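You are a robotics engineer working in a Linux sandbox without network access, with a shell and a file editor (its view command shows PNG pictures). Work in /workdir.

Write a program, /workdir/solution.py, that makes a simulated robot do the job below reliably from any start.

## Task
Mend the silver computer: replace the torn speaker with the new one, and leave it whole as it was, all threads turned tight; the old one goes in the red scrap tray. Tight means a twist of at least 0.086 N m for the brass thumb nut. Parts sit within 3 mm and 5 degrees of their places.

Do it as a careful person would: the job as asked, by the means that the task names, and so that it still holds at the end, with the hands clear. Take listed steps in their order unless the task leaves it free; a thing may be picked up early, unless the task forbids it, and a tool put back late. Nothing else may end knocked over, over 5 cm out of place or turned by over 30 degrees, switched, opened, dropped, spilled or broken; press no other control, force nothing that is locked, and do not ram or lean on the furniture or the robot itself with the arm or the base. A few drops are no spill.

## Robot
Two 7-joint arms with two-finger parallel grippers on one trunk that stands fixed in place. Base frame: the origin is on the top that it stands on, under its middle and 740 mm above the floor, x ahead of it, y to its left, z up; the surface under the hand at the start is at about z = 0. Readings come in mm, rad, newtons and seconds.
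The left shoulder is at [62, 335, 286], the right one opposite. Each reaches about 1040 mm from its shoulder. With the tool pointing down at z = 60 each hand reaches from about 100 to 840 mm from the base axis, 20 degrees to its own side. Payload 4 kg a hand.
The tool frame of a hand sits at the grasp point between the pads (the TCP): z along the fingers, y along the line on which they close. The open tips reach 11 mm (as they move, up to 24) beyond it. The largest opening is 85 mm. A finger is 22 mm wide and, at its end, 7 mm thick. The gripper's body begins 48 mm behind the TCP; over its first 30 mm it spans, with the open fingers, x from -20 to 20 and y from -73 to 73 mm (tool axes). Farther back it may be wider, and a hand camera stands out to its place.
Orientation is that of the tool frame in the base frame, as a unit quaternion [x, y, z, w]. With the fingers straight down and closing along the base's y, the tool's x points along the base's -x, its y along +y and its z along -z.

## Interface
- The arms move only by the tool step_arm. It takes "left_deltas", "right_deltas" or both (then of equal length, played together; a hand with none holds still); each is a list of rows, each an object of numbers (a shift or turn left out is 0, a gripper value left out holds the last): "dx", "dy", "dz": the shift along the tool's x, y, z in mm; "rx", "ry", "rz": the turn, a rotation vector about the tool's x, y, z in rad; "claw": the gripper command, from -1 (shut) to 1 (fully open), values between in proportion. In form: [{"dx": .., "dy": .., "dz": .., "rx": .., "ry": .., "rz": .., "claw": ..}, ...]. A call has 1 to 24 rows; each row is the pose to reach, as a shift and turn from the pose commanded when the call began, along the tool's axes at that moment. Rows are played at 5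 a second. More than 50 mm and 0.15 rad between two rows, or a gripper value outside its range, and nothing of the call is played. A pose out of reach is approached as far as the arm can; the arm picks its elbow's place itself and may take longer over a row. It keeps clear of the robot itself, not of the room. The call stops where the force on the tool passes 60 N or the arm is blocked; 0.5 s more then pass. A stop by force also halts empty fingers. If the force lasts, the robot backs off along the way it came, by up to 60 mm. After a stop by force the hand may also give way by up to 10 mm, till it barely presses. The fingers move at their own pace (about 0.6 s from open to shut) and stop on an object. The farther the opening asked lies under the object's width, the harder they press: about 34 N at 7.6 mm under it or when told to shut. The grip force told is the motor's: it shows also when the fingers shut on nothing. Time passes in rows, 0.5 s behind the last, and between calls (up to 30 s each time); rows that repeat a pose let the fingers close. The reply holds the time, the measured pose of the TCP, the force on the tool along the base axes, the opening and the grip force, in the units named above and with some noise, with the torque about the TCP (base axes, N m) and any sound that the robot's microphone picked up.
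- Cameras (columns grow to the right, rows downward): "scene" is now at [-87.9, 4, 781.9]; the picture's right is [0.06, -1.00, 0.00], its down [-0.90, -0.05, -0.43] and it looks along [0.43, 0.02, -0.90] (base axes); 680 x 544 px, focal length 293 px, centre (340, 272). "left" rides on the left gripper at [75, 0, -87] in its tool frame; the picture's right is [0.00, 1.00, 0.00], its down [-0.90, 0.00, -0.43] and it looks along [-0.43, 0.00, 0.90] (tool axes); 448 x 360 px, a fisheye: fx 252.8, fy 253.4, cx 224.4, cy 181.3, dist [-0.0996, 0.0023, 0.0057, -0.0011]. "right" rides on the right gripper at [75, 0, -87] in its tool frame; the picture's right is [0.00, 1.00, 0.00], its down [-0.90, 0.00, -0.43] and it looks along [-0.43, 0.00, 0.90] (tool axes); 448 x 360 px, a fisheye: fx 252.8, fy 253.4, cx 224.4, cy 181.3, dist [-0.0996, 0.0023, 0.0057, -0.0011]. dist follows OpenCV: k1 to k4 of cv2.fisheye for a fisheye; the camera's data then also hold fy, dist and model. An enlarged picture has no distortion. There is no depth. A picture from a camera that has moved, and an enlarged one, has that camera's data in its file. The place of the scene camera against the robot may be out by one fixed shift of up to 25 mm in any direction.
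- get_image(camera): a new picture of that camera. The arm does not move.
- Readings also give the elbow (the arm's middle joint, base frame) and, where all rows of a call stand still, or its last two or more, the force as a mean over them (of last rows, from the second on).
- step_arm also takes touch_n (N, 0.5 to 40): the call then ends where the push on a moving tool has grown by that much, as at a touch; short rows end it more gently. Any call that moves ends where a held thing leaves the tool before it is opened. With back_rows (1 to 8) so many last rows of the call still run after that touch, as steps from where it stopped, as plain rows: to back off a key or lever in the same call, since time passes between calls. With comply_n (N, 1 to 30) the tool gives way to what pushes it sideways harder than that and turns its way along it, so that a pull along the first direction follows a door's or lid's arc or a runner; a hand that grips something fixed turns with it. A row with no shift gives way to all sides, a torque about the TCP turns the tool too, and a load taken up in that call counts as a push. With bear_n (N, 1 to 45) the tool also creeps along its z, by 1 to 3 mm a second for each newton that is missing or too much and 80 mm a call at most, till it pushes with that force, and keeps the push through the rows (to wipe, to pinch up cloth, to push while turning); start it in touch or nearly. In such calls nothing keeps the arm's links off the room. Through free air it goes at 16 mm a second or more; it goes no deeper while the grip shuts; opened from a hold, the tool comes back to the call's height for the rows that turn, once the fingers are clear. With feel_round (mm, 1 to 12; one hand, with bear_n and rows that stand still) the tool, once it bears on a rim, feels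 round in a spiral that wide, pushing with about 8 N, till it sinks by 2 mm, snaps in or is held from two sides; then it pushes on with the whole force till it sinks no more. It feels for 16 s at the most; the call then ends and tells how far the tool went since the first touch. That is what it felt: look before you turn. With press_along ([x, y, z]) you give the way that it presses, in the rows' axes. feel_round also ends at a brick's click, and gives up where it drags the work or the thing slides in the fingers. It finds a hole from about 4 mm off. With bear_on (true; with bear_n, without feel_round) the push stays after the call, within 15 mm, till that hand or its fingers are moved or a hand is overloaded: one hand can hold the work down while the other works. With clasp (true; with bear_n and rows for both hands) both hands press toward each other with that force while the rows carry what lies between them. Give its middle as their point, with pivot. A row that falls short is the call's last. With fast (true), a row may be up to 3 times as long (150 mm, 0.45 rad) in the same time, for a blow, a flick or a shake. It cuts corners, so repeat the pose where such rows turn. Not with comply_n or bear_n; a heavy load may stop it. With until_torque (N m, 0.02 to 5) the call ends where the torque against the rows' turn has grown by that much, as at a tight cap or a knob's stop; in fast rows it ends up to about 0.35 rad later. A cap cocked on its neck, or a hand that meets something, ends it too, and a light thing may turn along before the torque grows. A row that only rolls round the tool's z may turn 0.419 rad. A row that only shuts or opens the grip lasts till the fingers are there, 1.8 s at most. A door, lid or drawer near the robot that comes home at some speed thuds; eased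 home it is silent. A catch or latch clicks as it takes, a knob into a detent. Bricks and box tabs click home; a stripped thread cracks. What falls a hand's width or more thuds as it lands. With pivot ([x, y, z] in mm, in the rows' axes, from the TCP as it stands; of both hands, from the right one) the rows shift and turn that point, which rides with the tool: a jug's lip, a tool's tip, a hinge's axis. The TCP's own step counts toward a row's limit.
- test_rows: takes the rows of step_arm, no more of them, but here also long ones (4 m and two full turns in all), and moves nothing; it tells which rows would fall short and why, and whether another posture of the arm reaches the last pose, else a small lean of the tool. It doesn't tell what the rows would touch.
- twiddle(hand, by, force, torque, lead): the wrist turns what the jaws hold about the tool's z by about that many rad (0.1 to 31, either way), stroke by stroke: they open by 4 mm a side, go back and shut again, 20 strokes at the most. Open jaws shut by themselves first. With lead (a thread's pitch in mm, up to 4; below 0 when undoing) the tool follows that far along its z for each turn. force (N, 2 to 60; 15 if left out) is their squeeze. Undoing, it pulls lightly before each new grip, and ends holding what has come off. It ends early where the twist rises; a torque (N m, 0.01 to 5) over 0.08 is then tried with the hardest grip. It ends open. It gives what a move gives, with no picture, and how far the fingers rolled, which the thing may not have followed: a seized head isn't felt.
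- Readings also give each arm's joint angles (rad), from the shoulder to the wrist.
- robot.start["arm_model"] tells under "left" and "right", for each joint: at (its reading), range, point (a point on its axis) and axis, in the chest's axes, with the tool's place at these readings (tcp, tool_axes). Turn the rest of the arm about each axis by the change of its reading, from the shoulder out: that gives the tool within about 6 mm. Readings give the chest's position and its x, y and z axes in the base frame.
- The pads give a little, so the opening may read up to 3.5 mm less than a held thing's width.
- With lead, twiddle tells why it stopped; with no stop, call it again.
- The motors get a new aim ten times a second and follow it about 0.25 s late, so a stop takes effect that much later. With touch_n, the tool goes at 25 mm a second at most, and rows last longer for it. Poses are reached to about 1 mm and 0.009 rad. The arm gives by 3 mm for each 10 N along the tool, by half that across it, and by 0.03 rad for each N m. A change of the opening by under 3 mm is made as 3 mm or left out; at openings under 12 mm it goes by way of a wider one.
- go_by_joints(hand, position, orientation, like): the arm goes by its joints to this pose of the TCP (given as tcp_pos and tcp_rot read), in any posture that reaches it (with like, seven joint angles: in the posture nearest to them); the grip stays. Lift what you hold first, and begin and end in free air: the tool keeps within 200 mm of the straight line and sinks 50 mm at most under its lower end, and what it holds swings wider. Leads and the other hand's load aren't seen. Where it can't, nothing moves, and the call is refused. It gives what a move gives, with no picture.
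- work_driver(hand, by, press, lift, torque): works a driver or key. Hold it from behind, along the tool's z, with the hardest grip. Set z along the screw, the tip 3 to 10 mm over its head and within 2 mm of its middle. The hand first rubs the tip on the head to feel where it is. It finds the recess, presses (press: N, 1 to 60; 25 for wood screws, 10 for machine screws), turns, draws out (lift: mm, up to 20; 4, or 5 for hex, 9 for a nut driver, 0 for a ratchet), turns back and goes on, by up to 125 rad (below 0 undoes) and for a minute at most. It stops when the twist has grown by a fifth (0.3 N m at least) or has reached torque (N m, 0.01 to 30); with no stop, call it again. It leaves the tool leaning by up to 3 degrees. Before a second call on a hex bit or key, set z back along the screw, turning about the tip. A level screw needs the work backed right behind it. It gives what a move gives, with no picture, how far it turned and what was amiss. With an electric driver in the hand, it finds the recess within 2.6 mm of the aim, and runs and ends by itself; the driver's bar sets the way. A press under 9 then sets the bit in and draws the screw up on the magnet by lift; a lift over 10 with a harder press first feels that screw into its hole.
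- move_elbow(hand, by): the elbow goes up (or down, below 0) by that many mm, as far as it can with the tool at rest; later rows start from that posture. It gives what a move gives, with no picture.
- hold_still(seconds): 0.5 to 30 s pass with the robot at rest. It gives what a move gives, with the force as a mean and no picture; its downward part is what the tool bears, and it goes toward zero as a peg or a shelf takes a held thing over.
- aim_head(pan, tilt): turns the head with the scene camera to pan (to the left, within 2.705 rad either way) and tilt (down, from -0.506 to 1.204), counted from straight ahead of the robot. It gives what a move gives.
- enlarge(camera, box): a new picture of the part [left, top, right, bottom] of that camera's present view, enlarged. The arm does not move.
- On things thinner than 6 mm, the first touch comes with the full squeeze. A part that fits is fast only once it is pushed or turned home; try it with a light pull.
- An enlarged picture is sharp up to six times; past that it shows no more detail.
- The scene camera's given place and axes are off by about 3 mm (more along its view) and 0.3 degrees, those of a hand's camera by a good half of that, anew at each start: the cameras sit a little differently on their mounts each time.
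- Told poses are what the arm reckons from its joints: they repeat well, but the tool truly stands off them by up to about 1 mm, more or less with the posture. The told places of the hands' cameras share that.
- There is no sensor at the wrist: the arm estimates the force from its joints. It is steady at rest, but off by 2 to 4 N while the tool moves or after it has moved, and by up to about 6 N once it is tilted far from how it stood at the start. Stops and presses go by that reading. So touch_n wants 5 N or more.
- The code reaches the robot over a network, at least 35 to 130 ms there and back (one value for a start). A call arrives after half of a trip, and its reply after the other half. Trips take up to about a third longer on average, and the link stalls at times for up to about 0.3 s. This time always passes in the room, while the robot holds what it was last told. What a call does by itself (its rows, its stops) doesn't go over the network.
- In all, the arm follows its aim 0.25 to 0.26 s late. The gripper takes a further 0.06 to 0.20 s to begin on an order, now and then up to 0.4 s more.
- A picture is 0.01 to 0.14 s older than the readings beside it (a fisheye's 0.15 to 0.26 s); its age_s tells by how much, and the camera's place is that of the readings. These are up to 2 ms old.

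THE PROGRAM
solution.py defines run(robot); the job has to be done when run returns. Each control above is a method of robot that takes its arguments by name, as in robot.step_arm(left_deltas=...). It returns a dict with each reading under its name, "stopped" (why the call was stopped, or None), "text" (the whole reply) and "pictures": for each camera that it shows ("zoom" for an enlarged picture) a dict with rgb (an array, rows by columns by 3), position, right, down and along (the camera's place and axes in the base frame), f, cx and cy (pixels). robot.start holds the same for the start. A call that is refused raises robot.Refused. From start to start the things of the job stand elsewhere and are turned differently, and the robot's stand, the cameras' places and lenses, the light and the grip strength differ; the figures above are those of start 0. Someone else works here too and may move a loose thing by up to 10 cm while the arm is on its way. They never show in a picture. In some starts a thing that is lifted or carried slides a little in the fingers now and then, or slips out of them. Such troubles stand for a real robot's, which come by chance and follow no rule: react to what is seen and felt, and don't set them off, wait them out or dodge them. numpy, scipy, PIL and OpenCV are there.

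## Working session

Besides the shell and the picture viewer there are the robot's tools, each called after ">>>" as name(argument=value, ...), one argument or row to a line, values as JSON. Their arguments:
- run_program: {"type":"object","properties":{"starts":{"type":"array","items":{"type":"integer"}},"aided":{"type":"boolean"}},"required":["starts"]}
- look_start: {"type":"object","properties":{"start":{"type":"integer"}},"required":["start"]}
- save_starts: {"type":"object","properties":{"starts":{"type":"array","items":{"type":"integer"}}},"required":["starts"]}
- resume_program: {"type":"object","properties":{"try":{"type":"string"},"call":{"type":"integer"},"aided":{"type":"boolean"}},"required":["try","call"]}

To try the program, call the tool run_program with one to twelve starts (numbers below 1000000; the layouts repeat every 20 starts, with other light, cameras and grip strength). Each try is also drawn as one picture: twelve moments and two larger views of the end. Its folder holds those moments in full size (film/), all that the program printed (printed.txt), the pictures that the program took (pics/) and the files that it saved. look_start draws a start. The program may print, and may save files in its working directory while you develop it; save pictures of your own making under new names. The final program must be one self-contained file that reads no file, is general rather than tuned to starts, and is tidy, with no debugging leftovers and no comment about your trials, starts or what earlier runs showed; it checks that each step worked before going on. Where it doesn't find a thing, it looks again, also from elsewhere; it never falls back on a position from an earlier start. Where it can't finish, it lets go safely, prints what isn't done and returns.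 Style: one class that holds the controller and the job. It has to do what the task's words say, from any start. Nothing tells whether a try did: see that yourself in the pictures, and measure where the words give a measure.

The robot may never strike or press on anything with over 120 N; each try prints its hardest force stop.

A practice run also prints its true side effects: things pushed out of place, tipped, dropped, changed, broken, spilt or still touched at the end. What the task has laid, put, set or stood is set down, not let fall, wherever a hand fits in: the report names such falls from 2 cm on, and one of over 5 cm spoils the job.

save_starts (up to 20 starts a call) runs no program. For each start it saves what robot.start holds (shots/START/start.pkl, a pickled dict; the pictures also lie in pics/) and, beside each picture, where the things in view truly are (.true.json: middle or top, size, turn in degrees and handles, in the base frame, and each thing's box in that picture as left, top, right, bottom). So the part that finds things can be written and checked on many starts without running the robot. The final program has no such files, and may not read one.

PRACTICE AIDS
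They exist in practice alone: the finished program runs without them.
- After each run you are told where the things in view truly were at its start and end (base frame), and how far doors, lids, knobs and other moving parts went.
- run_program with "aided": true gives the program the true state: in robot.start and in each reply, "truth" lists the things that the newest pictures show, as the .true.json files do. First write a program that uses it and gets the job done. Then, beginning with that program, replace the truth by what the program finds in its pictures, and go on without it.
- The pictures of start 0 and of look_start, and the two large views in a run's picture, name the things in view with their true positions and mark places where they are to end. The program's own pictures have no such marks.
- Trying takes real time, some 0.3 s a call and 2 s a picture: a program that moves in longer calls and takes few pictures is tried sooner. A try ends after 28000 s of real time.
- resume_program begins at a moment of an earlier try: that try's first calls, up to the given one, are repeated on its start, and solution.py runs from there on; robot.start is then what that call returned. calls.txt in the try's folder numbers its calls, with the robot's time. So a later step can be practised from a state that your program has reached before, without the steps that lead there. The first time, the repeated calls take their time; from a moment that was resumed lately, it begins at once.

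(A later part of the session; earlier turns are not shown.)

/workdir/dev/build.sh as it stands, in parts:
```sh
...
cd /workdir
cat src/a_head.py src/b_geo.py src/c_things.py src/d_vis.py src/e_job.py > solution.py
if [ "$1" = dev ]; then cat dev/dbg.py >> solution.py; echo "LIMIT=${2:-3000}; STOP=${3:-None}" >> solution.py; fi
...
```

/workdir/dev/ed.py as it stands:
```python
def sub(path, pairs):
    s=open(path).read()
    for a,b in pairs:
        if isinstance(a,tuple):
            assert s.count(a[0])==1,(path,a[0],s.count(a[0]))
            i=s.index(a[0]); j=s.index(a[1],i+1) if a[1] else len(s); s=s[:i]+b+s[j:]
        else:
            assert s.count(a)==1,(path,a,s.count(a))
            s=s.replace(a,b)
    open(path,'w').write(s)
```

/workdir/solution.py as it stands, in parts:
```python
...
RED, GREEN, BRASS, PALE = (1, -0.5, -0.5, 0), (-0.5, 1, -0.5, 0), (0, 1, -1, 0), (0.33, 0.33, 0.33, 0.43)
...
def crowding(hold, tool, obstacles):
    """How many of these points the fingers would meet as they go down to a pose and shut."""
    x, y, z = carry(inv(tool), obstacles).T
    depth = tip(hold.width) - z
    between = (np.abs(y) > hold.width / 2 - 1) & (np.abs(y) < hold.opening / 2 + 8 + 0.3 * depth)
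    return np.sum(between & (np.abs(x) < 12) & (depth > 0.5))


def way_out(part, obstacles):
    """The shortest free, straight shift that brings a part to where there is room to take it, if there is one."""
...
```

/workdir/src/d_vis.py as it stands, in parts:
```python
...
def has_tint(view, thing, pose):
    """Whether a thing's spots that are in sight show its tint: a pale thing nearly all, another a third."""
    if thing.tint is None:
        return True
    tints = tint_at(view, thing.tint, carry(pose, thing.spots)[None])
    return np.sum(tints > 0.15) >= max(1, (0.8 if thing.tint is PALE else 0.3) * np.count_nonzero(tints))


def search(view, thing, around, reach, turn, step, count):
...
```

```bash
cd /workdir; sed -n 1,420p src/e_job.py
```

```text
# ---------------------------------------------------------------- the robot and the job

SHOULDERS = {'left': np.array([62.0, 335.0]), 'right': np.array([62.0, -335.0])}
NEAREST, FARTHEST = 245, 685
MIDDLE_TURNS = {'left': 150, 'right': -145}
EASY_TURNS = {'left': 90, 'right': 125}
RESTS = {'left': frame(400, 540, 350, 150) @ DOWN, 'right': frame(520, -250, 220, -90) @ DOWN}
WORK_AREA = frame(226, 130)
LOOKOUTS = [(80, -270), (200, -290), (30, -40), (190, -70), (130, -440), (310, -430), (0, 100)]
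TIPPING_PLACE = frame(80, -270, BOARD, -160)
HOVER = 73.0
STROKE = (-290, 30)
STROKE_RISE = PITCH * (STROKE[1] - STROKE[0]) / 360


def stretch(hand, pose):
    """The level distance of a pose from a shoulder."""
    return np.linalg.norm(pose[:2, 3] - SHOULDERS[hand])


def kept_between(hand, pose, nearest, farthest):
    """A pose, moved straight toward or away from a shoulder to within these distances of it."""
    length = stretch(hand, pose)
    return frame(*(pose[:2, 3] - SHOULDERS[hand]) * (np.clip(length, nearest, farthest) / length - 1)) @ pose


class SpeakerRepair:
    """Takes the computer apart down to its speaker, and puts it together again with the new one."""

    def __init__(self, robot):
        self.robot, self.readings, self.hand = robot, dict(robot.start), 'left'
        self.load, self.snapped = None, False
        self.told_mounts = {hand: inv(self.tool_of(hand)) @ camera_of(robot.start['pictures'][hand])
                            for hand in SHOULDERS}
        self.mounts = dict(self.told_mounts)
        self.aim = self.tool
        self.old = make_speaker('torn speaker', RED, (185, -271, TRAY_FLOOR))
        self.new = make_speaker('new speaker', GREEN, (42, -238, BOARD))
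        self.nuts = [make_nut('near thumb nut', -48, (200, -478)), make_nut('far thumb nut', 48, (200, -432))]
        self.link, self.label = make_link(), None
        self.clips = [make_guard(), self.link]
        self.covers = [make_bracket(), *self.nuts, *self.clips]
        self.parts = [self.old, self.new, *self.covers]
        self.computer = make_thing('computer', upright=make_stance(CASE, 180, None))
        self.tray = make_thing('scrap tray', least=0.65, upright=make_stance(TRAY, 90, None))
        self.bench = SimpleNamespace(name='bench', pose=WORK_AREA, anchor=None, lost=False)
        self.computer.anchor = WORK_AREA
        self.mark(self.new, False)

    # ------------------------------------------------------------ the arms

    def call(self, control, **arguments):
        reply = getattr(self.robot, control)(**arguments)
        self.readings.update(reply)
        for sound in re.findall(r'\b(snap|pop)\b', reply['text']):
            self.snapped = sound == 'snap'
        return reply

    def tool_of(self, hand):
        return rigid(self.readings[hand + '_tcp_pos'], Rotation.from_quat(self.readings[hand + '_tcp_rot']).as_rotvec())

    @property
    def tool(self):
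        return self.tool_of(self.hand)

    @property
    def opening(self):
        return self.readings[self.hand + '_opening']

    @property
    def joints(self):
        return np.array(self.readings[self.hand + '_joint angles'])

    @property
    def wrist(self):
        """The tool's turn about the vertical, counted on past half a turn as the last joint has it."""
        rough = MIDDLE_TURNS[self.hand] + np.degrees(self.joints[6]) * (1 if self.hand == 'right' else -1)
        return rough + wrap(yaw_of(self.aim) - rough)

    def play(self, rows, end, **options):
        """Plays rows that lead to a pose, and gives why they were stopped, if they were.

        Rows count from the commanded pose, which is not told. The aim follows it by reckoning. That
        drifts with the length of the way, so the aim is drawn by as much toward the measured pose.
        """
        stopped = self.call('step_arm', **{self.hand + '_deltas': rows}, **options)['stopped'] or ''
        share = min(1.0, np.linalg.norm(end[:3, 3] - self.aim[:3, 3]) / 100)
        off = inv(end) @ self.tool
        astray = np.linalg.norm(off[:3, 3]) > 4 or np.linalg.norm(turn_of(off)) > 0.04
        if 'measured' in stopped or (astray and 'touch_n' not in options):
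            self.aim = self.tool
        elif stopped:
            self.aim = at_height(end, self.tool[2, 3])
        else:
            self.aim = end @ rigid(share * off[:3, 3], share / 3 * turn_of(off))
        if self.load and ('left the tool' in stopped or self.opening < self.load.hold.width / 2):
            part = self.load
            self.let_go()
            part.fallen, part.tried = True, False
            raise RuntimeError(f'the {part.name} slipped out of the fingers')
        return stopped

    def follow(self, poses, opening=None, **options):
        claw = {} if opening is None else {'claw': opening / 42.5 - 1}
        for first in range(0, len(poses), 22):
            piece = poses[first:first + 22]
            rows = [dict(zip(('dx', 'dy', 'dz', 'rx', 'ry', 'rz'), map(float, [*step[:3, 3], *turn_of(step)])), **claw)
                    for step in inv(self.aim) @ piece]
            stopped = self.play(rows, piece[-1], **options)
            if stopped:
                return stopped
        return ''

    def grip(self, opening):
        self.play([{'claw': opening / 42.5 - 1}], self.aim)

    def roll(self, wrist, **options):
        angle = float(np.radians(self.wrist - wrist))
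        count = int(abs(angle) / 0.418) + 1
        rows = [{'rz': angle * (i + 1) / count} for i in range(count)]
        return self.play(rows, self.aim @ rigid((0, 0, 0), (0, 0, angle)), **options)

    def plumb(self, goal, pace=5, **options):
        """Goes up or down to a pose, on the vertical through it."""
        heights = np.linspace(self.aim[2, 3], goal[2, 3], int(abs(goal[2, 3] - self.aim[2, 3]) / pace) + 2)
        return self.follow([at_height(goal, z) for z in heights[1:]], **options)

    def lower(self, goal, force=6, beyond=3.0):
        """Goes down to a pose by touch, and gives how far above it the tool came to rest."""
        if self.aim[2, 3] < goal[2, 3] + 15 or not self.plumb(raised(goal, 12), touch_n=force + 2):
            self.plumb(raised(goal, -beyond), 1.5, touch_n=force)
        return self.tool[2, 3] - goal[2, 3]

    def rise(self):
        if self.aim[2, 3] < HOVER - 3 and self.plumb(at_height(self.aim, HOVER), touch_n=15):
            raise RuntimeError('the hand is caught')

    def travel(self, goal, opening=None):
        """Goes to a pose in free air, over everything on the bench and not too near the shoulder.

        A tool that leans far stands upright to turn, or the wrist would fold over.
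        """
        self.rise()
        if self.hand == 'right' and self.aim[1, 3] > self.bench.pose[1, 3] - 140 > goal[1, 3]:
            self.tuck_elbow()
        if max(tilt_of(self.aim), tilt_of(goal)) > 25 and abs(wrap(yaw_of(goal) - yaw_of(self.aim))) > 20:
            for pose in (self.aim, goal):
                self.travel(levelled(pose, pose[2, 3]) @ DOWN)
        start, middle = self.aim, MIDDLE_TURNS[self.hand]
        turn = wrap(yaw_of(goal) - yaw_of(start))
        if abs(turn) > 20:
            turn = middle + wrap(yaw_of(goal) - middle) - self.wrist
        shift, lean = goal[:3, 3] - start[:3, 3], turn_of(inv(frame(yaw=turn) @ start) @ goal)
        count = int(max(np.linalg.norm(shift) / 30, (np.radians(abs(turn)) + np.linalg.norm(lean)) / 0.13)) + 1
        nearest = min(NEAREST, stretch(self.hand, start), stretch(self.hand, goal))
        poses = []
        for share in np.linspace(0, 1, count + 1)[1:]:
            pose = frame(yaw=turn * share) @ start @ rigid((0, 0, 0), lean * share)
            pose[:3, 3] = start[:3, 3] + shift * share
            poses.append(kept_between(self.hand, pose, nearest, np.inf))
        if self.follow(poses + [goal] * 2, opening):
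            self.lift_elbow()
            raise RuntimeError(f'the {self.hand} hand was stopped on its way')
        if np.linalg.norm(self.tool[:3, 3] - goal[:3, 3]) > 6:
            raise RuntimeError(f'the {self.hand} hand did not get where it was to go')

    def lift_elbow(self):
        self.call('move_elbow', hand=self.hand, by=300)
        self.aim = self.tool

    def tuck_elbow(self):
        """Brings the right elbow inward, away from the wall at that side.

        The elbow swings outward as the tool turns to the left. Lifted there, it swings in on the way back.
        """
        shoulder, wrist = SHOULDERS['right'], self.wrist
        ahead, elbow = unit(self.aim[:2, 3] - shoulder), self.readings['right_elbow'][:2] - shoulder
        outward = ahead[1] * elbow[0] - ahead[0] * elbow[1]
        if outward - 1.5 * (wrist + 90) > -70:
            self.roll(STROKE[1])
            self.lift_elbow()
            self.roll(min(wrist, -90))

    def rest(self):
        self.travel(at_height(self.aim, max(130, self.aim[2, 3])))
        self.travel(RESTS[self.hand])

    def use(self, hand):
        """Takes the hand at work out of the way, and turns the other arm's shoulder forward if it leans back."""
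        if hand != self.hand:
            self.rest()
            self.lift_elbow()
            self.hand, self.aim = hand, self.tool_of(hand)
        if self.joints[1] < 0 and self.aim[2, 3] > 200:
            self.rest()
            like = wrap(self.joints * [1, -1, 1, 1, 1, 1, 1] + [np.pi, 0, np.pi, 0, 0, 0, 0], 2 * np.pi)
            self.call('go_by_joints', hand=hand, position=self.readings[hand + '_tcp_pos'],
                      orientation=self.readings[hand + '_tcp_rot'], like=like.tolist())
            self.lift_elbow()

    # ------------------------------------------------------------ finding things

    def look(self):
        """A picture of the hand's camera; what the hand holds is measured in it, and then hidden."""
        picture = self.call('get_image', camera=self.hand)['pictures'][self.hand]
        tool = camera_of(picture) @ inv(self.told_mounts[self.hand])
        tool[:3, 3] = self.tool[:3, 3]
        view = make_view(picture, tool @ self.mounts[self.hand], tool, self.opening)
        if self.load:
            self.measure_load(view)
            hide(view, carry(tool @ self.load.held, corners_of(self.load.shape)))
        return view

    def measure_load(self, view):
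        """Finds how the held part sits: between the pads it can slide, and pitch about their line."""
        part = self.load
        axes = np.abs(part.held[:3, :3].T)
        slack = np.concatenate([axes @ [2.0, 0.5, 0.3], axes @ [0.008, 0.03, 0.012]])
        fit = refine([view], part.body, view.tool @ part.held, slack, 2.0)
        if fit.match < 0.65:
            slides = [rigid((x, 0, z), (0, pitch, 0)) for x in (-6, -3, 0, 3, 6) for z in (0, 3, 6)
                      for pitch in (-0.16, -0.08, 0, 0.08, 0.16)]
            fits = [refine([view], part.body, view.tool @ slide @ part.held, slack, 2.0) for slide in slides]
            best = max(fits, key=lambda other: other.match * other.seen)
            fit = best if best.match > fit.match + 0.15 else fit
        part.lost = fit.match < 0.45
        if not part.lost:
            part.held = inv(view.tool) @ fit.pose
        return fit

    def mark(self, part, seated):
        """Notes whether a part is in the computer, whose edges change with it."""
        part.seated, shape = seated, CASE
        for other in self.parts:
            if other.seated:
                size = np.abs(other.shape[:, :2]).max(axis=0) + 2
                under = np.all(np.abs(shape[:, :2] - other.seat[:2, 3]) < size, axis=1) & (other in self.covers)
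                shape = np.vstack([shape[~under], shifted(other.body, other.seat[:3, 3])])
        self.computer.shape = self.computer.stances['upright']['shape'] = shape

    def best_fit(self, thing, views, poses, slack, reach):
        """The best of the fits that begin at these poses and pass for the thing, if any does.

        A fit counts for less the more it leans.
        """
        twins = [self.computer.pose @ nut.seat if nut.seated else nut.pose
                 for nut in self.nuts if thing in self.nuts and nut is not thing]
        fits = [refine(views, thing.shape, pose, slack, reach) for pose in poses]
        for fit in fits:
            fit.credit = min(fit.match, fit.worst + 0.3) - doubt(thing, fit.pose)
            fit.merit = fit.credit * np.sqrt(fit.seen) - 0.2 * tilt_of(fit.pose) / size_of(thing.shape)
        fits = [fit for fit in fits if fit.seen > 0.3 and fit.credit > thing.least
                and any(has_tint(view, thing, fit.pose) for view in views)
                and all(apart(fit.pose, twin) > 8 for twin in twins)]
        return max(fits, key=lambda fit: fit.merit, default=None)

    def spot(self, thing, view, slack=None):
        """Looks for a thing about where it is believed to be, and notes its pose."""
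        view, slack = in_tint(view, RED) if thing is self.tray else view, slack or thing.slack
        fit = self.best_fit(thing, [view], [thing.pose], slack, 2.0)
        if fit is None or fit.match < 0.75:
            poses = [pose for lift in ((0,) if slack is LYING else (0, -2.5, 2.5))
                     for pose in search(view, thing, raised(thing.pose, lift), 14, min(thing.spin, 6), 1.5, 5)]
            fit = self.best_fit(thing, [view], [thing.pose] + poses, slack, 2.5)
        thing.lost = fit is None
        if thing.lost:
            raise RuntimeError(f'the {thing.name} is not where it was')
        thing.pose = fit.pose
        return fit

    def floors_under(self, pose):
        """The heights at which a part may lie flat at a place."""
        if self.tray.pose is not None and np.all(np.abs((inv(self.tray.pose) @ pose)[:2, 3]) < [54, 114]):
            return [TRAY_FLOOR]
        return [0, BOARD]

    def scan(self, thing, views):
        """The best fit of a thing anywhere under the hand, if there is one.

        A part may lie on anything and lean, which shows in two pictures from places a little apart.
        """
        areas = [(*np.mean([view.tool[:2, 3] + view.camera[:2, 3] for view in views], axis=0) / 2, 170, 6)]
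        if thing in self.parts and thing.anchor is not None:
            areas.append((*thing.anchor[:2, 3], 60, 3))
        yaw = 0.0 if thing.anchor is None or thing.spin == 0 else yaw_of(thing.anchor)
        step = np.clip(size_of(thing.shape) / 35, 1.2, 3.0)
        heights = (4, 20) if thing in self.parts else (BOARD if thing is self.tray else 0,) * 2
        found = [(view, pose) for view, z in zip(views, heights) for x, y, reach, count in areas
                 for pose in search(view, thing, frame(x, y, z, yaw), reach, thing.spin, step, count)]
        if thing in self.parts:
            poses = [other for view, pose in found for other in look_alikes(view, thing.shape, pose)]
            fit = self.best_fit(thing, views, poses, FALLEN, 2.5)
        else:
            fit = self.best_fit(thing, views, [pose for _, pose in found], SHOWN, 1.5 * step + 1)
        if fit is None or fit.seen < 0.6:
            return None
        floors = self.floors_under(fit.pose) if thing in self.parts else heights[:1]
        poses = [levelled(fit.pose, z) for z in floors if abs(z - fit.pose[2, 3]) < 4]
        flat = self.best_fit(thing, views, poses, LYING, 2.5)
        fit.slack = LEFT if thing in self.parts else LYING
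        if flat and flat.merit > fit.merit - 0.1:
            fit.pose, fit.slack = flat.pose, LYING
        return fit

    def sight(self, thing, views):
        """Notes where a thing lies, and on which of its sides, if it is under the hand."""
        views = [in_tint(view, RED) if thing is self.tray else view for view in views]
        known, fits = thing.stance, {}
        for stance in ('upturned' if known == 'upturned' else 'upright', 'toppled', 'upended'):
            if stance in thing.stances:
                set_stance(thing, stance)
                fits[stance] = self.scan(thing, views)
        merits = {stance: fit.merit - 0.1 * (stance in ('toppled', 'upended')) for stance, fit in fits.items() if fit}
        set_stance(thing, max(merits, key=merits.get, default=known))
        if merits:
            fit = fits[thing.stance]
            thing.pose, thing.slack, thing.lost = fit.pose, fit.slack, False
            if thing.anchor is None:
                thing.anchor = fit.pose
            return fit

    def seek(self, *things):
        """Looks from one place after another, the nearest first, till none of these things is lost."""
        places, last = [self.bench.pose @ frame(x, y) for x, y in LOOKOUTS], things[0].anchor
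        if last is not None:
            above = frame(last[0, 3], max(last[1, 3] - 20, min(place[1, 3] for place in places)))
            places = sorted(places + [above], key=lambda place: apart(place, last))
        for place in places:
            if any(thing.lost for thing in things):
                if self.load is None:
                    self.use('right')
                views = []
                for aside in (-35, 35):
                    goal = frame(place[0, 3] + aside, place[1, 3] - aside, 170, -90) @ DOWN
                    self.travel(kept_between(self.hand, goal, NEAREST, FARTHEST), None if self.load else 85)
                    views.append(self.look())
                for thing in things:
                    if thing.lost:
                        self.sight(thing, views)
        for thing in things:
            if thing.lost:
                thing.missed = []
                raise RuntimeError(f'the {thing.name} could not be found')

    def hover(self, thing, place, opening=None):
        """Brings the tool, or what it holds, over a place on a thing, and gives the tool's pose for that place."""
        def goal():
            return thing.pose @ place @ (inv(self.load.held) if self.load else np.eye(4))

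        self.seek(thing)
        self.travel(at_height(goal(), max(HOVER, goal()[2, 3] + 18)), opening)
        view = self.look()
        if thing is not self.bench:
            self.spot(thing, view)
        if apart(self.aim, goal()) > 2 or np.linalg.norm(turn_of(inv(self.aim) @ goal())) > 0.03:
            self.travel(at_height(goal(), self.aim[2, 3]))
        return goal()

    def face_of_link(self):
        """The link's upper face in an enlarged picture, laid flat along its axes."""
        view, top, half = self.look(), self.link.spots[0][2], np.array([45, 36])
        middle = np.clip(project(view, carry(self.link.pose, (0, 0, top))), half, view.hidden.shape[::-1] - half)
        box = np.concatenate([middle - half, middle + half]).astype(int).tolist()
        picture = self.call('enlarge', camera=self.hand, box=box)['pictures']['zoom']
        zoom = make_view(picture, view.camera @ inv(camera_of(view.picture)) @ camera_of(picture))
        pose = refine([zoom], self.link.shape, self.link.pose, LEFT).pose
        x, y = np.meshgrid(np.linspace(-14, 14, 113), np.linspace(-6, 6, 49))
        return sample(zoom, carry(pose, np.dstack([x, y, np.full_like(x, top)])))[0] / zoom.white

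    def reread_link(self):
        """Tells by the label or the contacts which way the link lies, and gives whether that was believed."""
        link, face = self.link, self.face_of_link()
        direct, reverse = (cv2.matchTemplate(face[::way, ::way].mean(axis=2), self.label, cv2.TM_CCOEFF_NORMED).max()
                           for way in (1, -1))
        believed, labelled = link.stance, max(direct, reverse) > 0.28
        yellow = np.log(face + 0.12) @ BRASS[:3]
        if not labelled and np.mean(yellow > np.median(yellow) + 0.15) < 0.1:
            raise RuntimeError('what was taken for the link has neither its label nor its contacts')
        set_stance(link, 'upright' if labelled else 'upturned')
        if labelled and reverse > direct:
            link.pose = link.pose @ frame(yaw=180)
            return False
        return link.stance == believed

    def overlook(self, x, y, yaw):
        """Gives the pose at which the computer shows from a place above it."""
        self.travel(at_height(self.computer.pose @ frame(x, y, 0, yaw) @ DOWN, 85), 85)
        return self.spot(self.computer, self.look(), SHOWN).pose

    def align_camera(self, thing, true):
        """Corrects where the camera sits on the hand, by how far it has just misplaced a thing."""
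        error = (thing.pose[:3, 3] - true[:3, 3]) @ self.tool[:3, :3]
        if np.linalg.norm(error) > 9:
            raise RuntimeError(f'two looks at the {thing.name} do not agree')
        self.mounts[self.hand], thing.pose = rigid(-error) @ self.mounts[self.hand], true

    def survey(self):
        """Finds the computer, and from two opposite views of it how the camera really sits; a third checks that."""
        self.mounts[self.hand], self.computer.lost = self.told_mounts[self.hand], True
        self.seek(self.computer)
        first, second = self.overlook(20, 0, 0), self.overlook(-20, 0, -180)
        true = frame(*(first[:2, 3] + second[:2, 3]) / 2, 0, yaw_of(second))
        self.computer.pose = at_height(second, (first[2, 3] + second[2, 3]) / 2)
        self.align_camera(self.computer, true)
        if np.linalg.norm((self.overlook(0, -20, -90) - true)[:3, 3]) > 3.5:
            raise RuntimeError('the looks at the computer do not agree')
        self.computer.pose = self.bench.pose = true

    # ------------------------------------------------------------ handling parts

    def obstacles_to(self, part):
        """Points on the upper edges of everything that may stand beside a loose part."""
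        others = [other for other in self.parts if other is not part and not other.seated]
        return np.vstack([carry(self.bench.pose, RIM_AND_BOARD[:, :3]), carry(self.tray.pose, TRAY_LINING[:, :3])]
                         + [carry(thing.pose, thing.shape[:, :3]) for thing in (self.computer, self.tray, *others)])

    def choose_hold(self, part, misses, obstacles):
        """Gives a hold for a loose part, and brings the hand for it into use.
```

```bash
cd /workdir; sed -n '421,$p' src/e_job.py
```

```text
        Each hold moves aside to where the fingers have most room. After each miss it is another one.
        """
        choices = []
        for hold in part.holds:
            length = np.abs(carry(inv(hold.pose), part.shape[:, :3])[:, 0]).max()
            poses = [hold.pose @ frame(x=way * aside) for aside in (0, 3.5, 7, 10.5, 14) for way in (-1, 1)
                     if aside < length]
            crowds = [crowding(hold, part.pose @ pose, obstacles) for pose in poses]
            pose = poses[np.argmin(crowds)]
            goal = part.pose @ pose
            hand = 'left' if stretch('right', goal) < NEAREST and stretch('left', goal) < FARTHEST else 'right'
            awkward = abs(wrap(yaw_of(goal) - MIDDLE_TURNS[hand])) > EASY_TURNS[hand]
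            if hold is not part.holds[0] or (hand == 'right' and not awkward):
                choice = SimpleNamespace(**{**vars(hold), 'pose': pose @ frame(yaw=180 * awkward)})
                choices.append((min(crowds), hand, choice))
        choices = [choice for choice in choices if not choice[0]] or sorted(choices, key=lambda choice: choice[0])
        _, hand, hold = choices[misses % len(choices)]
        self.use(hand)
        if hand == 'left':
            known = part.pose
            self.travel(at_height(known @ hold.pose, HOVER), hold.opening)
            self.spot(part, self.look(), SHOWN)
            self.align_camera(part, known)
        return hold

    def drag(self, part, shift, obstacles):
        """Slides a part along under the shut fingertips."""
        middle, shut = carry(part.pose, np.mean(part.spots, axis=0)), SimpleNamespace(width=0, opening=0)
        tops = [frame(x, y, tip(0)) @ frame(*middle, yaw) @ DOWN for x in (0, -3, 3, -6, 6) for y in (0, -3, 3, -6, 6)
                for yaw in (180, -90 if self.hand == 'right' else 90)]
        top = min(tops, key=lambda pose: sum(crowding(shut, end, obstacles) for end in (pose, frame(*shift) @ pose)))
        self.travel(at_height(top, HOVER), 0)
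        if abs(self.lower(top, beyond=5)) < 4.5:
            shares = np.linspace(0, 1, int(np.linalg.norm(shift) / 6) + 2)
            self.follow([frame(*share * shift, -2) @ self.aim for share in shares])
        self.rise()

    def reach_for(self, part):
        """Brings the open fingers over a loose part, and gives the tool's goal and how often it was missed there.

        One that lies too close to something else is dragged clear instead.
        """
        self.tray.lost |= bool(part.missed)
        self.seek(part, self.tray)
        misses, obstacles = misses_at(part, part.pose), self.obstacles_to(part)
        part.missed.append((part.stance, part.pose))
        for _ in range(2):
            part.hold = self.choose_hold(part, misses, obstacles)
            goal = self.hover(part, part.hold.pose, part.hold.opening)
            if part is not self.link or part.stance in ('toppled', 'upended') or self.reread_link():
                break
        shift = way_out(part, obstacles) if crowding(part.hold, goal, obstacles) and misses % 2 == 0 else None
        if shift is not None:
            self.drag(part, shift, obstacles)
            raise RuntimeError(f'the {part.name} had to be dragged clear')
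        return goal, misses

    def fetch(self, part):
        """Takes a part from wherever it is, and lifts it clear."""
        if self.load is part:
            return
        if part.seated:
            part.hold = part.holds[0]
            goal, misses = self.hover(self.computer, part.seat @ part.hold.pose, part.hold.opening), 0
            part.pose = self.computer.pose @ part.seat
            if part is self.link and self.label is None:
                self.label = self.face_of_link().mean(axis=2)[6:-6, 6:-6]
        else:
            goal, misses = self.reach_for(part)
        short = self.lower(goal, beyond=min(3, misses))
        if short > (2.5 if part.seated else 11):
            raise RuntimeError(f'the fingers met something on the way to the {part.name}')
        if short > 2.5:
            narrow = max(0, part.hold.width - 8)
            self.plumb(raised(self.aim, 0.7 + tip(narrow) - tip(part.hold.opening)))
            self.close_on(part, narrow)
        part.held = inv(part.hold.pose)
        if part in self.nuts and apart(goal, self.computer.pose @ part.seat) < 3:
            self.unscrew(part)
        else:
            self.pull_off(part, goal)
        self.load = part
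        self.mark(part, False)
        part.lost, part.missed = False, []

    def close_on(self, part, opening=0):
        self.grip(opening)
        if not -4 < self.opening - part.hold.width < 2:
            self.grip(part.hold.opening)
            raise RuntimeError(f'the fingers did not close on the {part.name}')

    def pulls_free(self, force):
        """Pulls a short way at what is in the fingers; if that holds fast, the tool goes back."""
        start = self.aim
        if not self.plumb(raised(start, 8.5), 1.5, touch_n=force) and self.tool[2, 3] > start[2, 3] + 6:
            return True
        self.plumb(at_height(self.aim, start[2, 3]))
        return False

    def pull_off(self, part, goal):
        """Grips a part and draws it up; one that would take the computer along is gripped anew."""
        for _ in range(5):
            self.close_on(part)
            part.held = rigid((inv(self.tool) @ goal)[:3, 3] * [1, 0, 1]) @ inv(part.hold.pose)
            if self.pulls_free(25):
                return
            self.grip(part.hold.opening)
        raise RuntimeError(f'the {part.name} does not come away')

    def let_go(self):
        """Opens the fingers; the part counts as lost till it is seen again."""
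        part, self.load = self.load, None
        part.pose = part.anchor = self.tool @ part.held
        part.lost = True
        self.grip(part.hold.opening)

    def set_down(self, part, thing, places):
        """Stands the held part on the first of these places on a thing that is within reach and free."""
        for place in places:
            if stretch(self.hand, thing.pose @ place) > FARTHEST:
                continue
            if self.lower(self.hover(thing, place), beyond=6) < (15 if part.lost else 5):
                self.let_go()
                part.pose, part.slack = levelled(part.pose, (thing.pose @ place)[2, 3]), LYING
                self.rise()
                self.spot(part, self.look())
                return
        raise RuntimeError(f'there is no free place for the {part.name}')

    def park(self, part):
        """Lays a part aside; the new speaker is turned so that the right hand can take it as it has to."""
        turn = frame(yaw=125 - yaw_of(part.hold.pose) if part is self.new else 0)
        places = [frame(x, y) @ part.park @ turn for x, y in ((0, 0), (0, -25))]
        self.set_down(part, self.bench, places + [frame(68, -175, BOARD) @ turn])

    def holds_well(self, part):
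        """Whether the right hand has a part as it needs it for the seat."""
        off = part.held @ part.holds[0].pose
        return (self.hand == 'right' and not part.lost and np.all(np.abs(off[:3, 3]) < [6, 3, 3.5])
                and np.linalg.norm(turn_of(off)) < 0.09)

    def tip_over(self, part):
        """Leans the hand far over on the free board, and lets the held part sink onto its next side."""
        place = self.bench.pose @ TIPPING_PLACE
        goal = place @ frame(yaw=-90) @ DOWN @ pitched(60) @ frame(11, 0, -tip(part.hold.width))
        self.travel(at_height(goal, HOVER))
        if self.lower(goal) > 8:
            raise RuntimeError(f'there is no room to turn the {part.name} over')
        self.plumb(raised(self.aim, 1))
        self.let_go()
        set_stance(part, 'toppled' if part.stance == 'upturned' else 'upright')
        part.pose = part.anchor = place
        part.fallen = True
        self.rise()

    def present(self, part):
        """Brings a part over its seat, and gives the tool's goal.

        Where needed it is first turned the right way up, or laid aside to be taken anew.
        """
        for _ in range(8):
            self.fetch(part)
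            if self.holds_well(part) and part.stance != 'upright':
                self.tip_over(part)
                continue
            if self.holds_well(part):
                goal = self.hover(self.computer, part.seat)
                if self.holds_well(part):
                    return goal
            self.park(part)
        raise RuntimeError(f'the {part.name} cannot be taken as it has to')

    def unscrew(self, nut):
        """Turns a nut off its stud, stroke by stroke, and ends holding it."""
        free = (self.computer.pose @ nut.seat @ nut.holds[0].pose)[2, 3] + THREAD
        height = self.aim[2, 3]
        for _ in range(14):
            self.roll(STROKE[0])
            self.close_on(nut)
            self.roll(STROKE[1])
            height += STROKE_RISE
            if height > free - 0.3 and self.pulls_free(6):
                return
            self.grip(nut.hold.opening)
            self.plumb(at_height(self.aim, min(height, free)))
        raise RuntimeError(f'the {nut.name} does not come off')

    def start_thread(self, nut):
        """Turns the held nut about its own axis till its thread has caught."""
        axis = levelled(self.aim @ nut.held, 0)

        def turn_to(wrist):
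            turns = np.linspace(0, wrist - self.wrist, int(abs(wrist - self.wrist) / 7.5) + 2)[1:]
            self.follow([axis @ frame(yaw=turn) @ inv(axis) @ self.aim for turn in turns])

        for _ in range(3):
            self.plumb(raised(self.aim, -1))
            turn_to(STROKE[0])
            if not self.pulls_free(6):
                return
            turn_to(STROKE[1])
            self.lower(raised(self.aim, -7), 8)
        raise RuntimeError(f'the thread of the {nut.name} does not catch')

    def run_down(self, nut):
        """Spins a nut that has caught down its stud."""
        stud = self.computer.pose @ nut.seat @ nut.hold.pose
        for stroke in range(1, 6):
            self.plumb(frame(*stud[:2, 3], stud[2, 3] + THREAD - stroke * STROKE_RISE, yaw_of(self.aim)) @ DOWN)
            self.roll(STROKE[1])
            self.close_on(nut)
            stopped = self.roll(STROKE[0], until_torque=0.2)
            self.grip(nut.hold.opening)
            if stopped:
                return

    def press_home(self, clip):
        """Presses a part that lies in its seat into its catches, with the shut fingertips."""
        top = self.computer.pose @ clip.seat @ frame(z=clip.shape[:, 2].max() + tip(0), yaw=-90) @ DOWN
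        self.travel(at_height(top, HOVER), 0)
        self.lower(top)
        for force in (22, 32):
            if not self.snapped:
                self.plumb(raised(self.aim, -18), 1, touch_n=force)
        self.rise()
        self.grip(clip.hold.opening)

    def check_seat(self, part, above):
        """Looks whether a part lies in its seat, or no more than so far above it."""
        view = self.look()
        self.spot(part, view, LEFT)
        self.spot(self.computer, view)
        off = inv(self.computer.pose @ part.seat) @ part.pose
        if np.any(np.abs(off[:3, 3]) > [1.8, 1.8, above]) or np.linalg.norm(turn_of(off)) > 0.05:
            raise RuntimeError(f'the {part.name} does not sit in its seat')

    # ------------------------------------------------------------ the steps

    def take_off(self, part):
        self.fetch(part)
        self.park(part)

    def in_tray(self, part):
        inside = np.abs(carry(inv(self.tray.pose) @ part.pose, part.shape[:, :3])[:, :2]) < [53, 113]
        return inside.all() and part.pose[2, 3] < TRAY_FLOOR + 4

    def scrap(self, part):
        if not part.seated and self.load is None:
            self.seek(part, self.tray)
            if self.in_tray(part):
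                return
        self.fetch(part)
        turn = 180 * (abs(wrap(yaw_of(self.tray.pose @ part.hold.pose) - MIDDLE_TURNS[self.hand])) > 90)
        self.set_down(part, self.tray, [frame(yaw=turn) @ frame(-0.4 * part.hold.pose[0, 3], 0, TRAY_FLOOR - BOARD)])
        if not self.in_tray(part):
            raise RuntimeError(f'the {part.name} is not inside the tray')

    def fit(self, part):
        """Puts a part into its seat. A nut that has not gone on since it fell may be upside down."""
        if part.seated:
            return
        if part in self.nuts and part.fallen and part.tried:
            set_stance(part, 'upturned')
        part.tried = False
        goal = self.present(part)
        part.tried, self.snapped = True, False
        for count, (x, y) in enumerate(((0, 0), (0, 0.9), (0, -0.9), (0.9, 0), (-0.9, 0))):
            if self.lower(frame(x, y) @ goal, 8) < part.proud + 0.6 * count:
                break
            self.plumb(raised(self.aim, 4), 4)
        else:
            self.park(part)
            raise RuntimeError(f'the {part.name} does not go into its seat')
        if part in self.nuts:
            self.start_thread(part)
            self.let_go()
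            part.pose, part.lost = self.computer.pose @ part.seat, False
            self.mark(part, True)
            self.run_down(part)
            return
        self.let_go()
        self.rise()
        self.check_seat(part, part.proud + 0.7)
        if part in self.clips:
            self.press_home(part)
            self.check_seat(part, 2.5)
            if not self.snapped:
                raise RuntimeError(f'the {part.name} did not snap in')
        self.mark(part, True)

    def tighten(self, nut):
        """Turns a nut tight; a second try must find that it does not go on turning."""
        if self.aim[2, 3] > HOVER - 3:
            self.lower(raised(self.hover(self.computer, nut.seat @ nut.hold.pose, nut.hold.opening), 1), beyond=0)
        for attempt in range(6):
            reply = self.call('twiddle', hand=self.hand, by=14, lead=PITCH, force=18, torque=TIGHT)
            self.aim = self.tool
            if attempt and 'twist' in reply['text'] and abs(reply['fingers rolled']) < 0.6:
                self.rise()
                return
        self.rise()
        raise RuntimeError(f'the {nut.name} does not get tight')

    def attempt(self, step, *arguments):
        """Tries a step till it has worked, two dozen times at the most."""
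        for _ in range(24):
            try:
                step(*arguments)
                return True
            except (RuntimeError, self.robot.Refused) as trouble:
                print(f'Trouble: {trouble}.')
                for part in arguments:
                    part.lost |= part in self.parts and not part.seated and part is not self.load
        return False

    def clear_hands(self):
        """Sets down on the spot what is still held, and takes the hand away."""
        if self.load is not None:
            self.lower(at_height(self.aim, 20))
            self.let_go()
        self.rest()

    def run(self):
        steps = [('find the computer', self.survey),
                 ('find the tray and the new speaker', self.seek, self.tray, self.new)]
        steps += [(f'take off the {part.name}', self.take_off, part) for part in self.covers[::-1]]
        steps += [('lay the torn speaker in the scrap tray', self.scrap, self.old)]
        for part in (self.new, *self.covers):
            steps += [(f'fit the {part.name}', self.fit, part)]
            if part in self.nuts:
                steps += [(f'tighten the {part.name}', self.tighten, part)]
        while steps and self.attempt(*steps[0][1:]):
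            steps.pop(0)
        if self.load is not None:
            self.attempt(self.take_off, self.load)
        self.attempt(self.clear_hands)
        print('Not done: ' + '; '.join(step[0] for step in steps) + '.' if steps else 'The speaker is replaced.')


def run(robot):
    SpeakerRepair(robot).run()
```

```bash
cd /workdir; cp -r src old/src_028; python3 - <<'E'
exec(open('dev/ed.py').read())
sub('src/d_vis.py',[('''    """Whether a thing's spots that are in sight show its tint: a pale thing nearly all, another a third."""
    if thing.tint is None:
        return True
''','''    """Whether a thing's spots that are in sight show its tint: a pale thing nearly all, another a third.

    A pale thing may lie in the hand's shadow, so it has to look pale only while it is being sought.
    """
    if thing.tint is None or (thing.tint is PALE and not thing.lost):
        return True
''')])
sub('src/e_job.py',[('''< 0.1:
            raise RuntimeError('what was taken''','''< 0.1:
            link.missed += [(believed, link.pose)] * 4
            raise RuntimeError('what was taken'''),
('''        One that lies too close to something else is dragged clear instead.
''','''        One that lies too close to something else is dragged clear at every other try, a long way only after a miss.
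'''),
('''        shift = way_out(part, obstacles) if crowding(part.hold, goal, obstacles) and misses % 2 == 0 else None
        if shift is not None:
''','''        shift = way_out(part, obstacles) if crowding(part.hold, goal, obstacles) else None
        if shift is not None and misses % 2 == (np.linalg.norm(shift) > 35):
''')])
E
awk 'length>120' src/*; cat dev/build.sh; cat dev/dbg.py; dev/build.sh; python3 -c "import solution"; wc -l solution.py
```

```text
#!/bin/bash
# build.sh [dev [limit [stop]]]
cd /workdir
cat src/a_head.py src/b_geo.py src/c_things.py src/d_vis.py src/e_job.py > solution.py
if [ "$1" = dev ]; then cat dev/dbg.py >> solution.py; echo "LIMIT=${2:-3000}; STOP=${3:-None}" >> solution.py; fi
python3 -m pyflakes solution.py 2>/dev/null; python3 -c "import ast;ast.parse(open('solution.py').read())"; wc -l solution.py


# ======== development only
import pickle, time, traceback, random
def fmt(p): return 'None' if p is None else f'({p[0,3]:.1f},{p[1,3]:.1f},{p[2,3]:.1f} y{yaw_of(p):.1f} t{tilt_of(p):.1f})'
NAMES={'torn speaker':'torn speaker','new speaker':'new speaker','bracket':'speaker bracket','near thumb nut':'brass thumb nut','far thumb nut':'brass thumb nut','guard':'green speaker guard','link':'white speaker link','computer':'silver computer','scrap tray':'red scrap tray'}
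DROP=0
class Debug(SpeakerRepair):
    def __init__(s, robot):
        s.f=open('log.txt','w'); s.n=0; s.t0=time.time(); s.views=[]; s.truth=[]; s.drops={}; s.rng=random.Random(int(sum(robot.start['pictures']['right']['rgb'][100:110].ravel().tolist())))
        super().__init__(robot)
    def log(s,*a): print(f"{s.n:4d} {s.readings['time_s']:6.1f}",*a,file=s.f,flush=True)
    def call(s,control,**kw):
        s.n+=1
        if s.n>2500 or time.time()-s.t0>LIMIT: raise SystemError('budget used up')
        r=super().call(control,**kw)
        if control=='get_image': s.truth=r.get('truth') or []
        e=[l[:230] for l in r['text'].split('\n') if not l.startswith(('left_','right_','left joints','right joints','chest','head','time','truth'))]
        if control!='get_image':
            o={k:(len(v) if k.endswith('deltas') else v) for k,v in kw.items()}
            s.log('   ',control[:5],' '.join(f'{k[:7]}={v}' for k,v in o.items()),fmt(s.tool),'F',s.readings[s.hand+'_contact_force'],'o',s.opening,s.arm(),'|'.join(e).replace('the force on the tool changed by as much as was asked; the commanded pose','TOUCH'))
        return r
    def arm(s):
        S=np.append(SHOULDERS[s.hand],286); W=carry(s.tool,[0,0,-310]); E=np.array(s.readings[s.hand+'_elbow'])
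        a=unit(W-S); up=unit(np.array([0,0,1])-a*a[2]); e=E-S
        return f"sw{np.degrees(np.arctan2(e@np.cross(a,up),e@up)):.0f} ey{E[1]:.0f} J"+','.join(f'{np.degrees(j):.0f}' for j in s.readings[s.hand+'_joint angles'])
    def true(s,thing,pose):
        c=[t for t in s.truth if t['name']==NAMES.get(thing.name) and 'centre' in t]
        if not c or pose is None: return ''
        t=min(c,key=lambda t:np.hypot(*(np.array(t['centre'][:2])-pose[:2,3])))
        q=frame(*t['centre'][:2],t['foot_top_z'][0],t['yaw']+90)
        if thing is s.computer: q=q@frame(-58,-59,-8)
        h=t['size'][2]/2*(thing is not s.computer)
        d=carry(pose,[0,0,h])-q[:3,3]; d[2]=pose[2,3]-q[2,3] if t['tilt']<2 else carry(pose,[0,0,h])[2]-t['centre'][2]
        return f"TRUE {fmt(q)} tilt {t['tilt']} ERR {d[0]:.1f} {d[1]:.1f} {d[2]:.1f} {wrap(yaw_of(pose)-yaw_of(q),2*thing.spin or 1e-3):.1f}"
    def look(s):
        s.vn=len(s.views); s.views.append(None); view=super().look()
        pickle.dump(dict(picture=view.picture,camera=view.camera,tool=view.tool,opening=s.opening,truth=s.truth),open(f'v{s.vn:03d}.pkl','wb'))
        return view
    def keep(s,kind,thing,before,fit,**more):
        with open('fits.pkl','ab') as f: pickle.dump(dict(n=s.vn,kind=kind,name=thing.name,stance=thing.stance,before=before,fit=fit and vars(fit),seated=[p.name for p in s.parts if p.seated],load=s.load and (s.load.name,s.load.held),poses={t.name:t.pose for t in [s.computer,s.tray,*s.parts]},**more),f)
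        p=fit.pose if fit else before
        s.log(f'v{s.vn} {kind} {thing.name}'+(' '+thing.stance.upper())*(thing.stance!='upright'), (f'{fmt(fit.pose)} seen {fit.seen:.2f} match {fit.match:.2f}' if fit else 'NOT FOUND'), s.true(thing,p))
    def spot(s,thing,view,*a):
        b=thing.pose; fit=None
        try: fit=super().spot(thing,view,*a); return fit
        finally: s.keep('spot',thing,b,fit)
    def sight(s,thing,views):
        b=thing.pose; t=time.process_time(); fit=super().sight(thing,views); s.keep('sight',thing,b,fit); s.log(f'      cpu {time.process_time()-t:.1f}'); return fit
    def measure_load(s,view):
        b=view.tool@s.load.held; fit=super().measure_load(view); s.keep('load',s.load,b,fit)
        d=s.load.held@s.load.hold.pose; s.log('      in hand',np.round(d[:3,3],1),np.round(np.degrees(turn_of(d)),1)); return fit
    def lower(s,goal,*a,**k):
        g=super().lower(goal,*a,**k); s.log(f'  lower gap {g:.1f} off {np.round(s.tool[:2,3]-goal[:2,3],1)}'); return g
    def choose_hold(s,part,misses,o):
        h=super().choose_hold(part,misses,o); s.log('  hold',s.hand,fmt(h.pose),h.width,'misses',misses,'crowd',crowding(h,part.pose@h.pose,o)); return h
    def drag(s,part,shift,o):
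        s.log('  DRAG',shift.round()); super().drag(part,shift,o)
    def face_of_link(s):
        f=super().face_of_link(); cv2.imwrite(f'face{s.vn:03d}.png',np.clip(f[...,::-1]*220,0,255).astype(np.uint8))
        if s.label is not None: s.log('  label',[round(float(cv2.matchTemplate(f[::w,::w].mean(axis=2),s.label,cv2.TM_CCOEFF_NORMED).max()),2) for w in (1,-1)],'brass',round(float(np.mean((lambda y:y>np.median(y)+0.15)(np.log(f+0.12)@BRASS[:3]))),2))
        return f
    def follow(s,poses,opening=None,**o):
        if DROP and s.load and not o and opening is None and len(poses)>3 and apart(poses[0],poses[-1])>60 and s.drops.get(s.load.name,0)<DROP and s.rng.random()<0.6:
            s.drops[s.load.name]=s.drops.get(s.load.name,0)+1
            k=s.rng.randrange(0,min(len(poses)-3,18)); piece=poses[:k+2]
            rows=[dict(zip(('dx','dy','dz','rx','ry','rz'),map(float,[*q[:3,3],*turn_of(q)]))) for q in inv(s.aim)@np.array(piece)]
            for r in rows[k:]: r['claw']=(s.load.hold.width+8)/42.5-1
            s.log('DROP',s.load.name,fmt(poses[k]))
            part=s.load; s.load=None; s.play(rows,piece[-1]); s.load=part; s.let_go(); part.fallen,part.tried=True,False
            raise RuntimeError(f'the {part.name} was dropped on purpose')
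        return super().follow(poses,opening,**o)
    def attempt(s,step,*a):
        s.log('=====',step.__name__,*[x.name for x in a],f'real {time.time()-s.t0:.0f}')
        if STOP and (step.__name__,*[x.name for x in a])==STOP: raise SystemExit
        def wrapped(*b):
            try: step(*b)
            except Exception as e: s.log('!!!!!',repr(e)[:200]); raise
        return super().attempt(wrapped,*a)
def run(robot):
    d=Debug(robot)
    try:
        if STOP=='exp': exp(d)
        else: d.run()
    except SystemExit: pass
    print('calls',d.n,'real',round(time.time()-d.t0))
1299 solution.py
1299 solution.py
```

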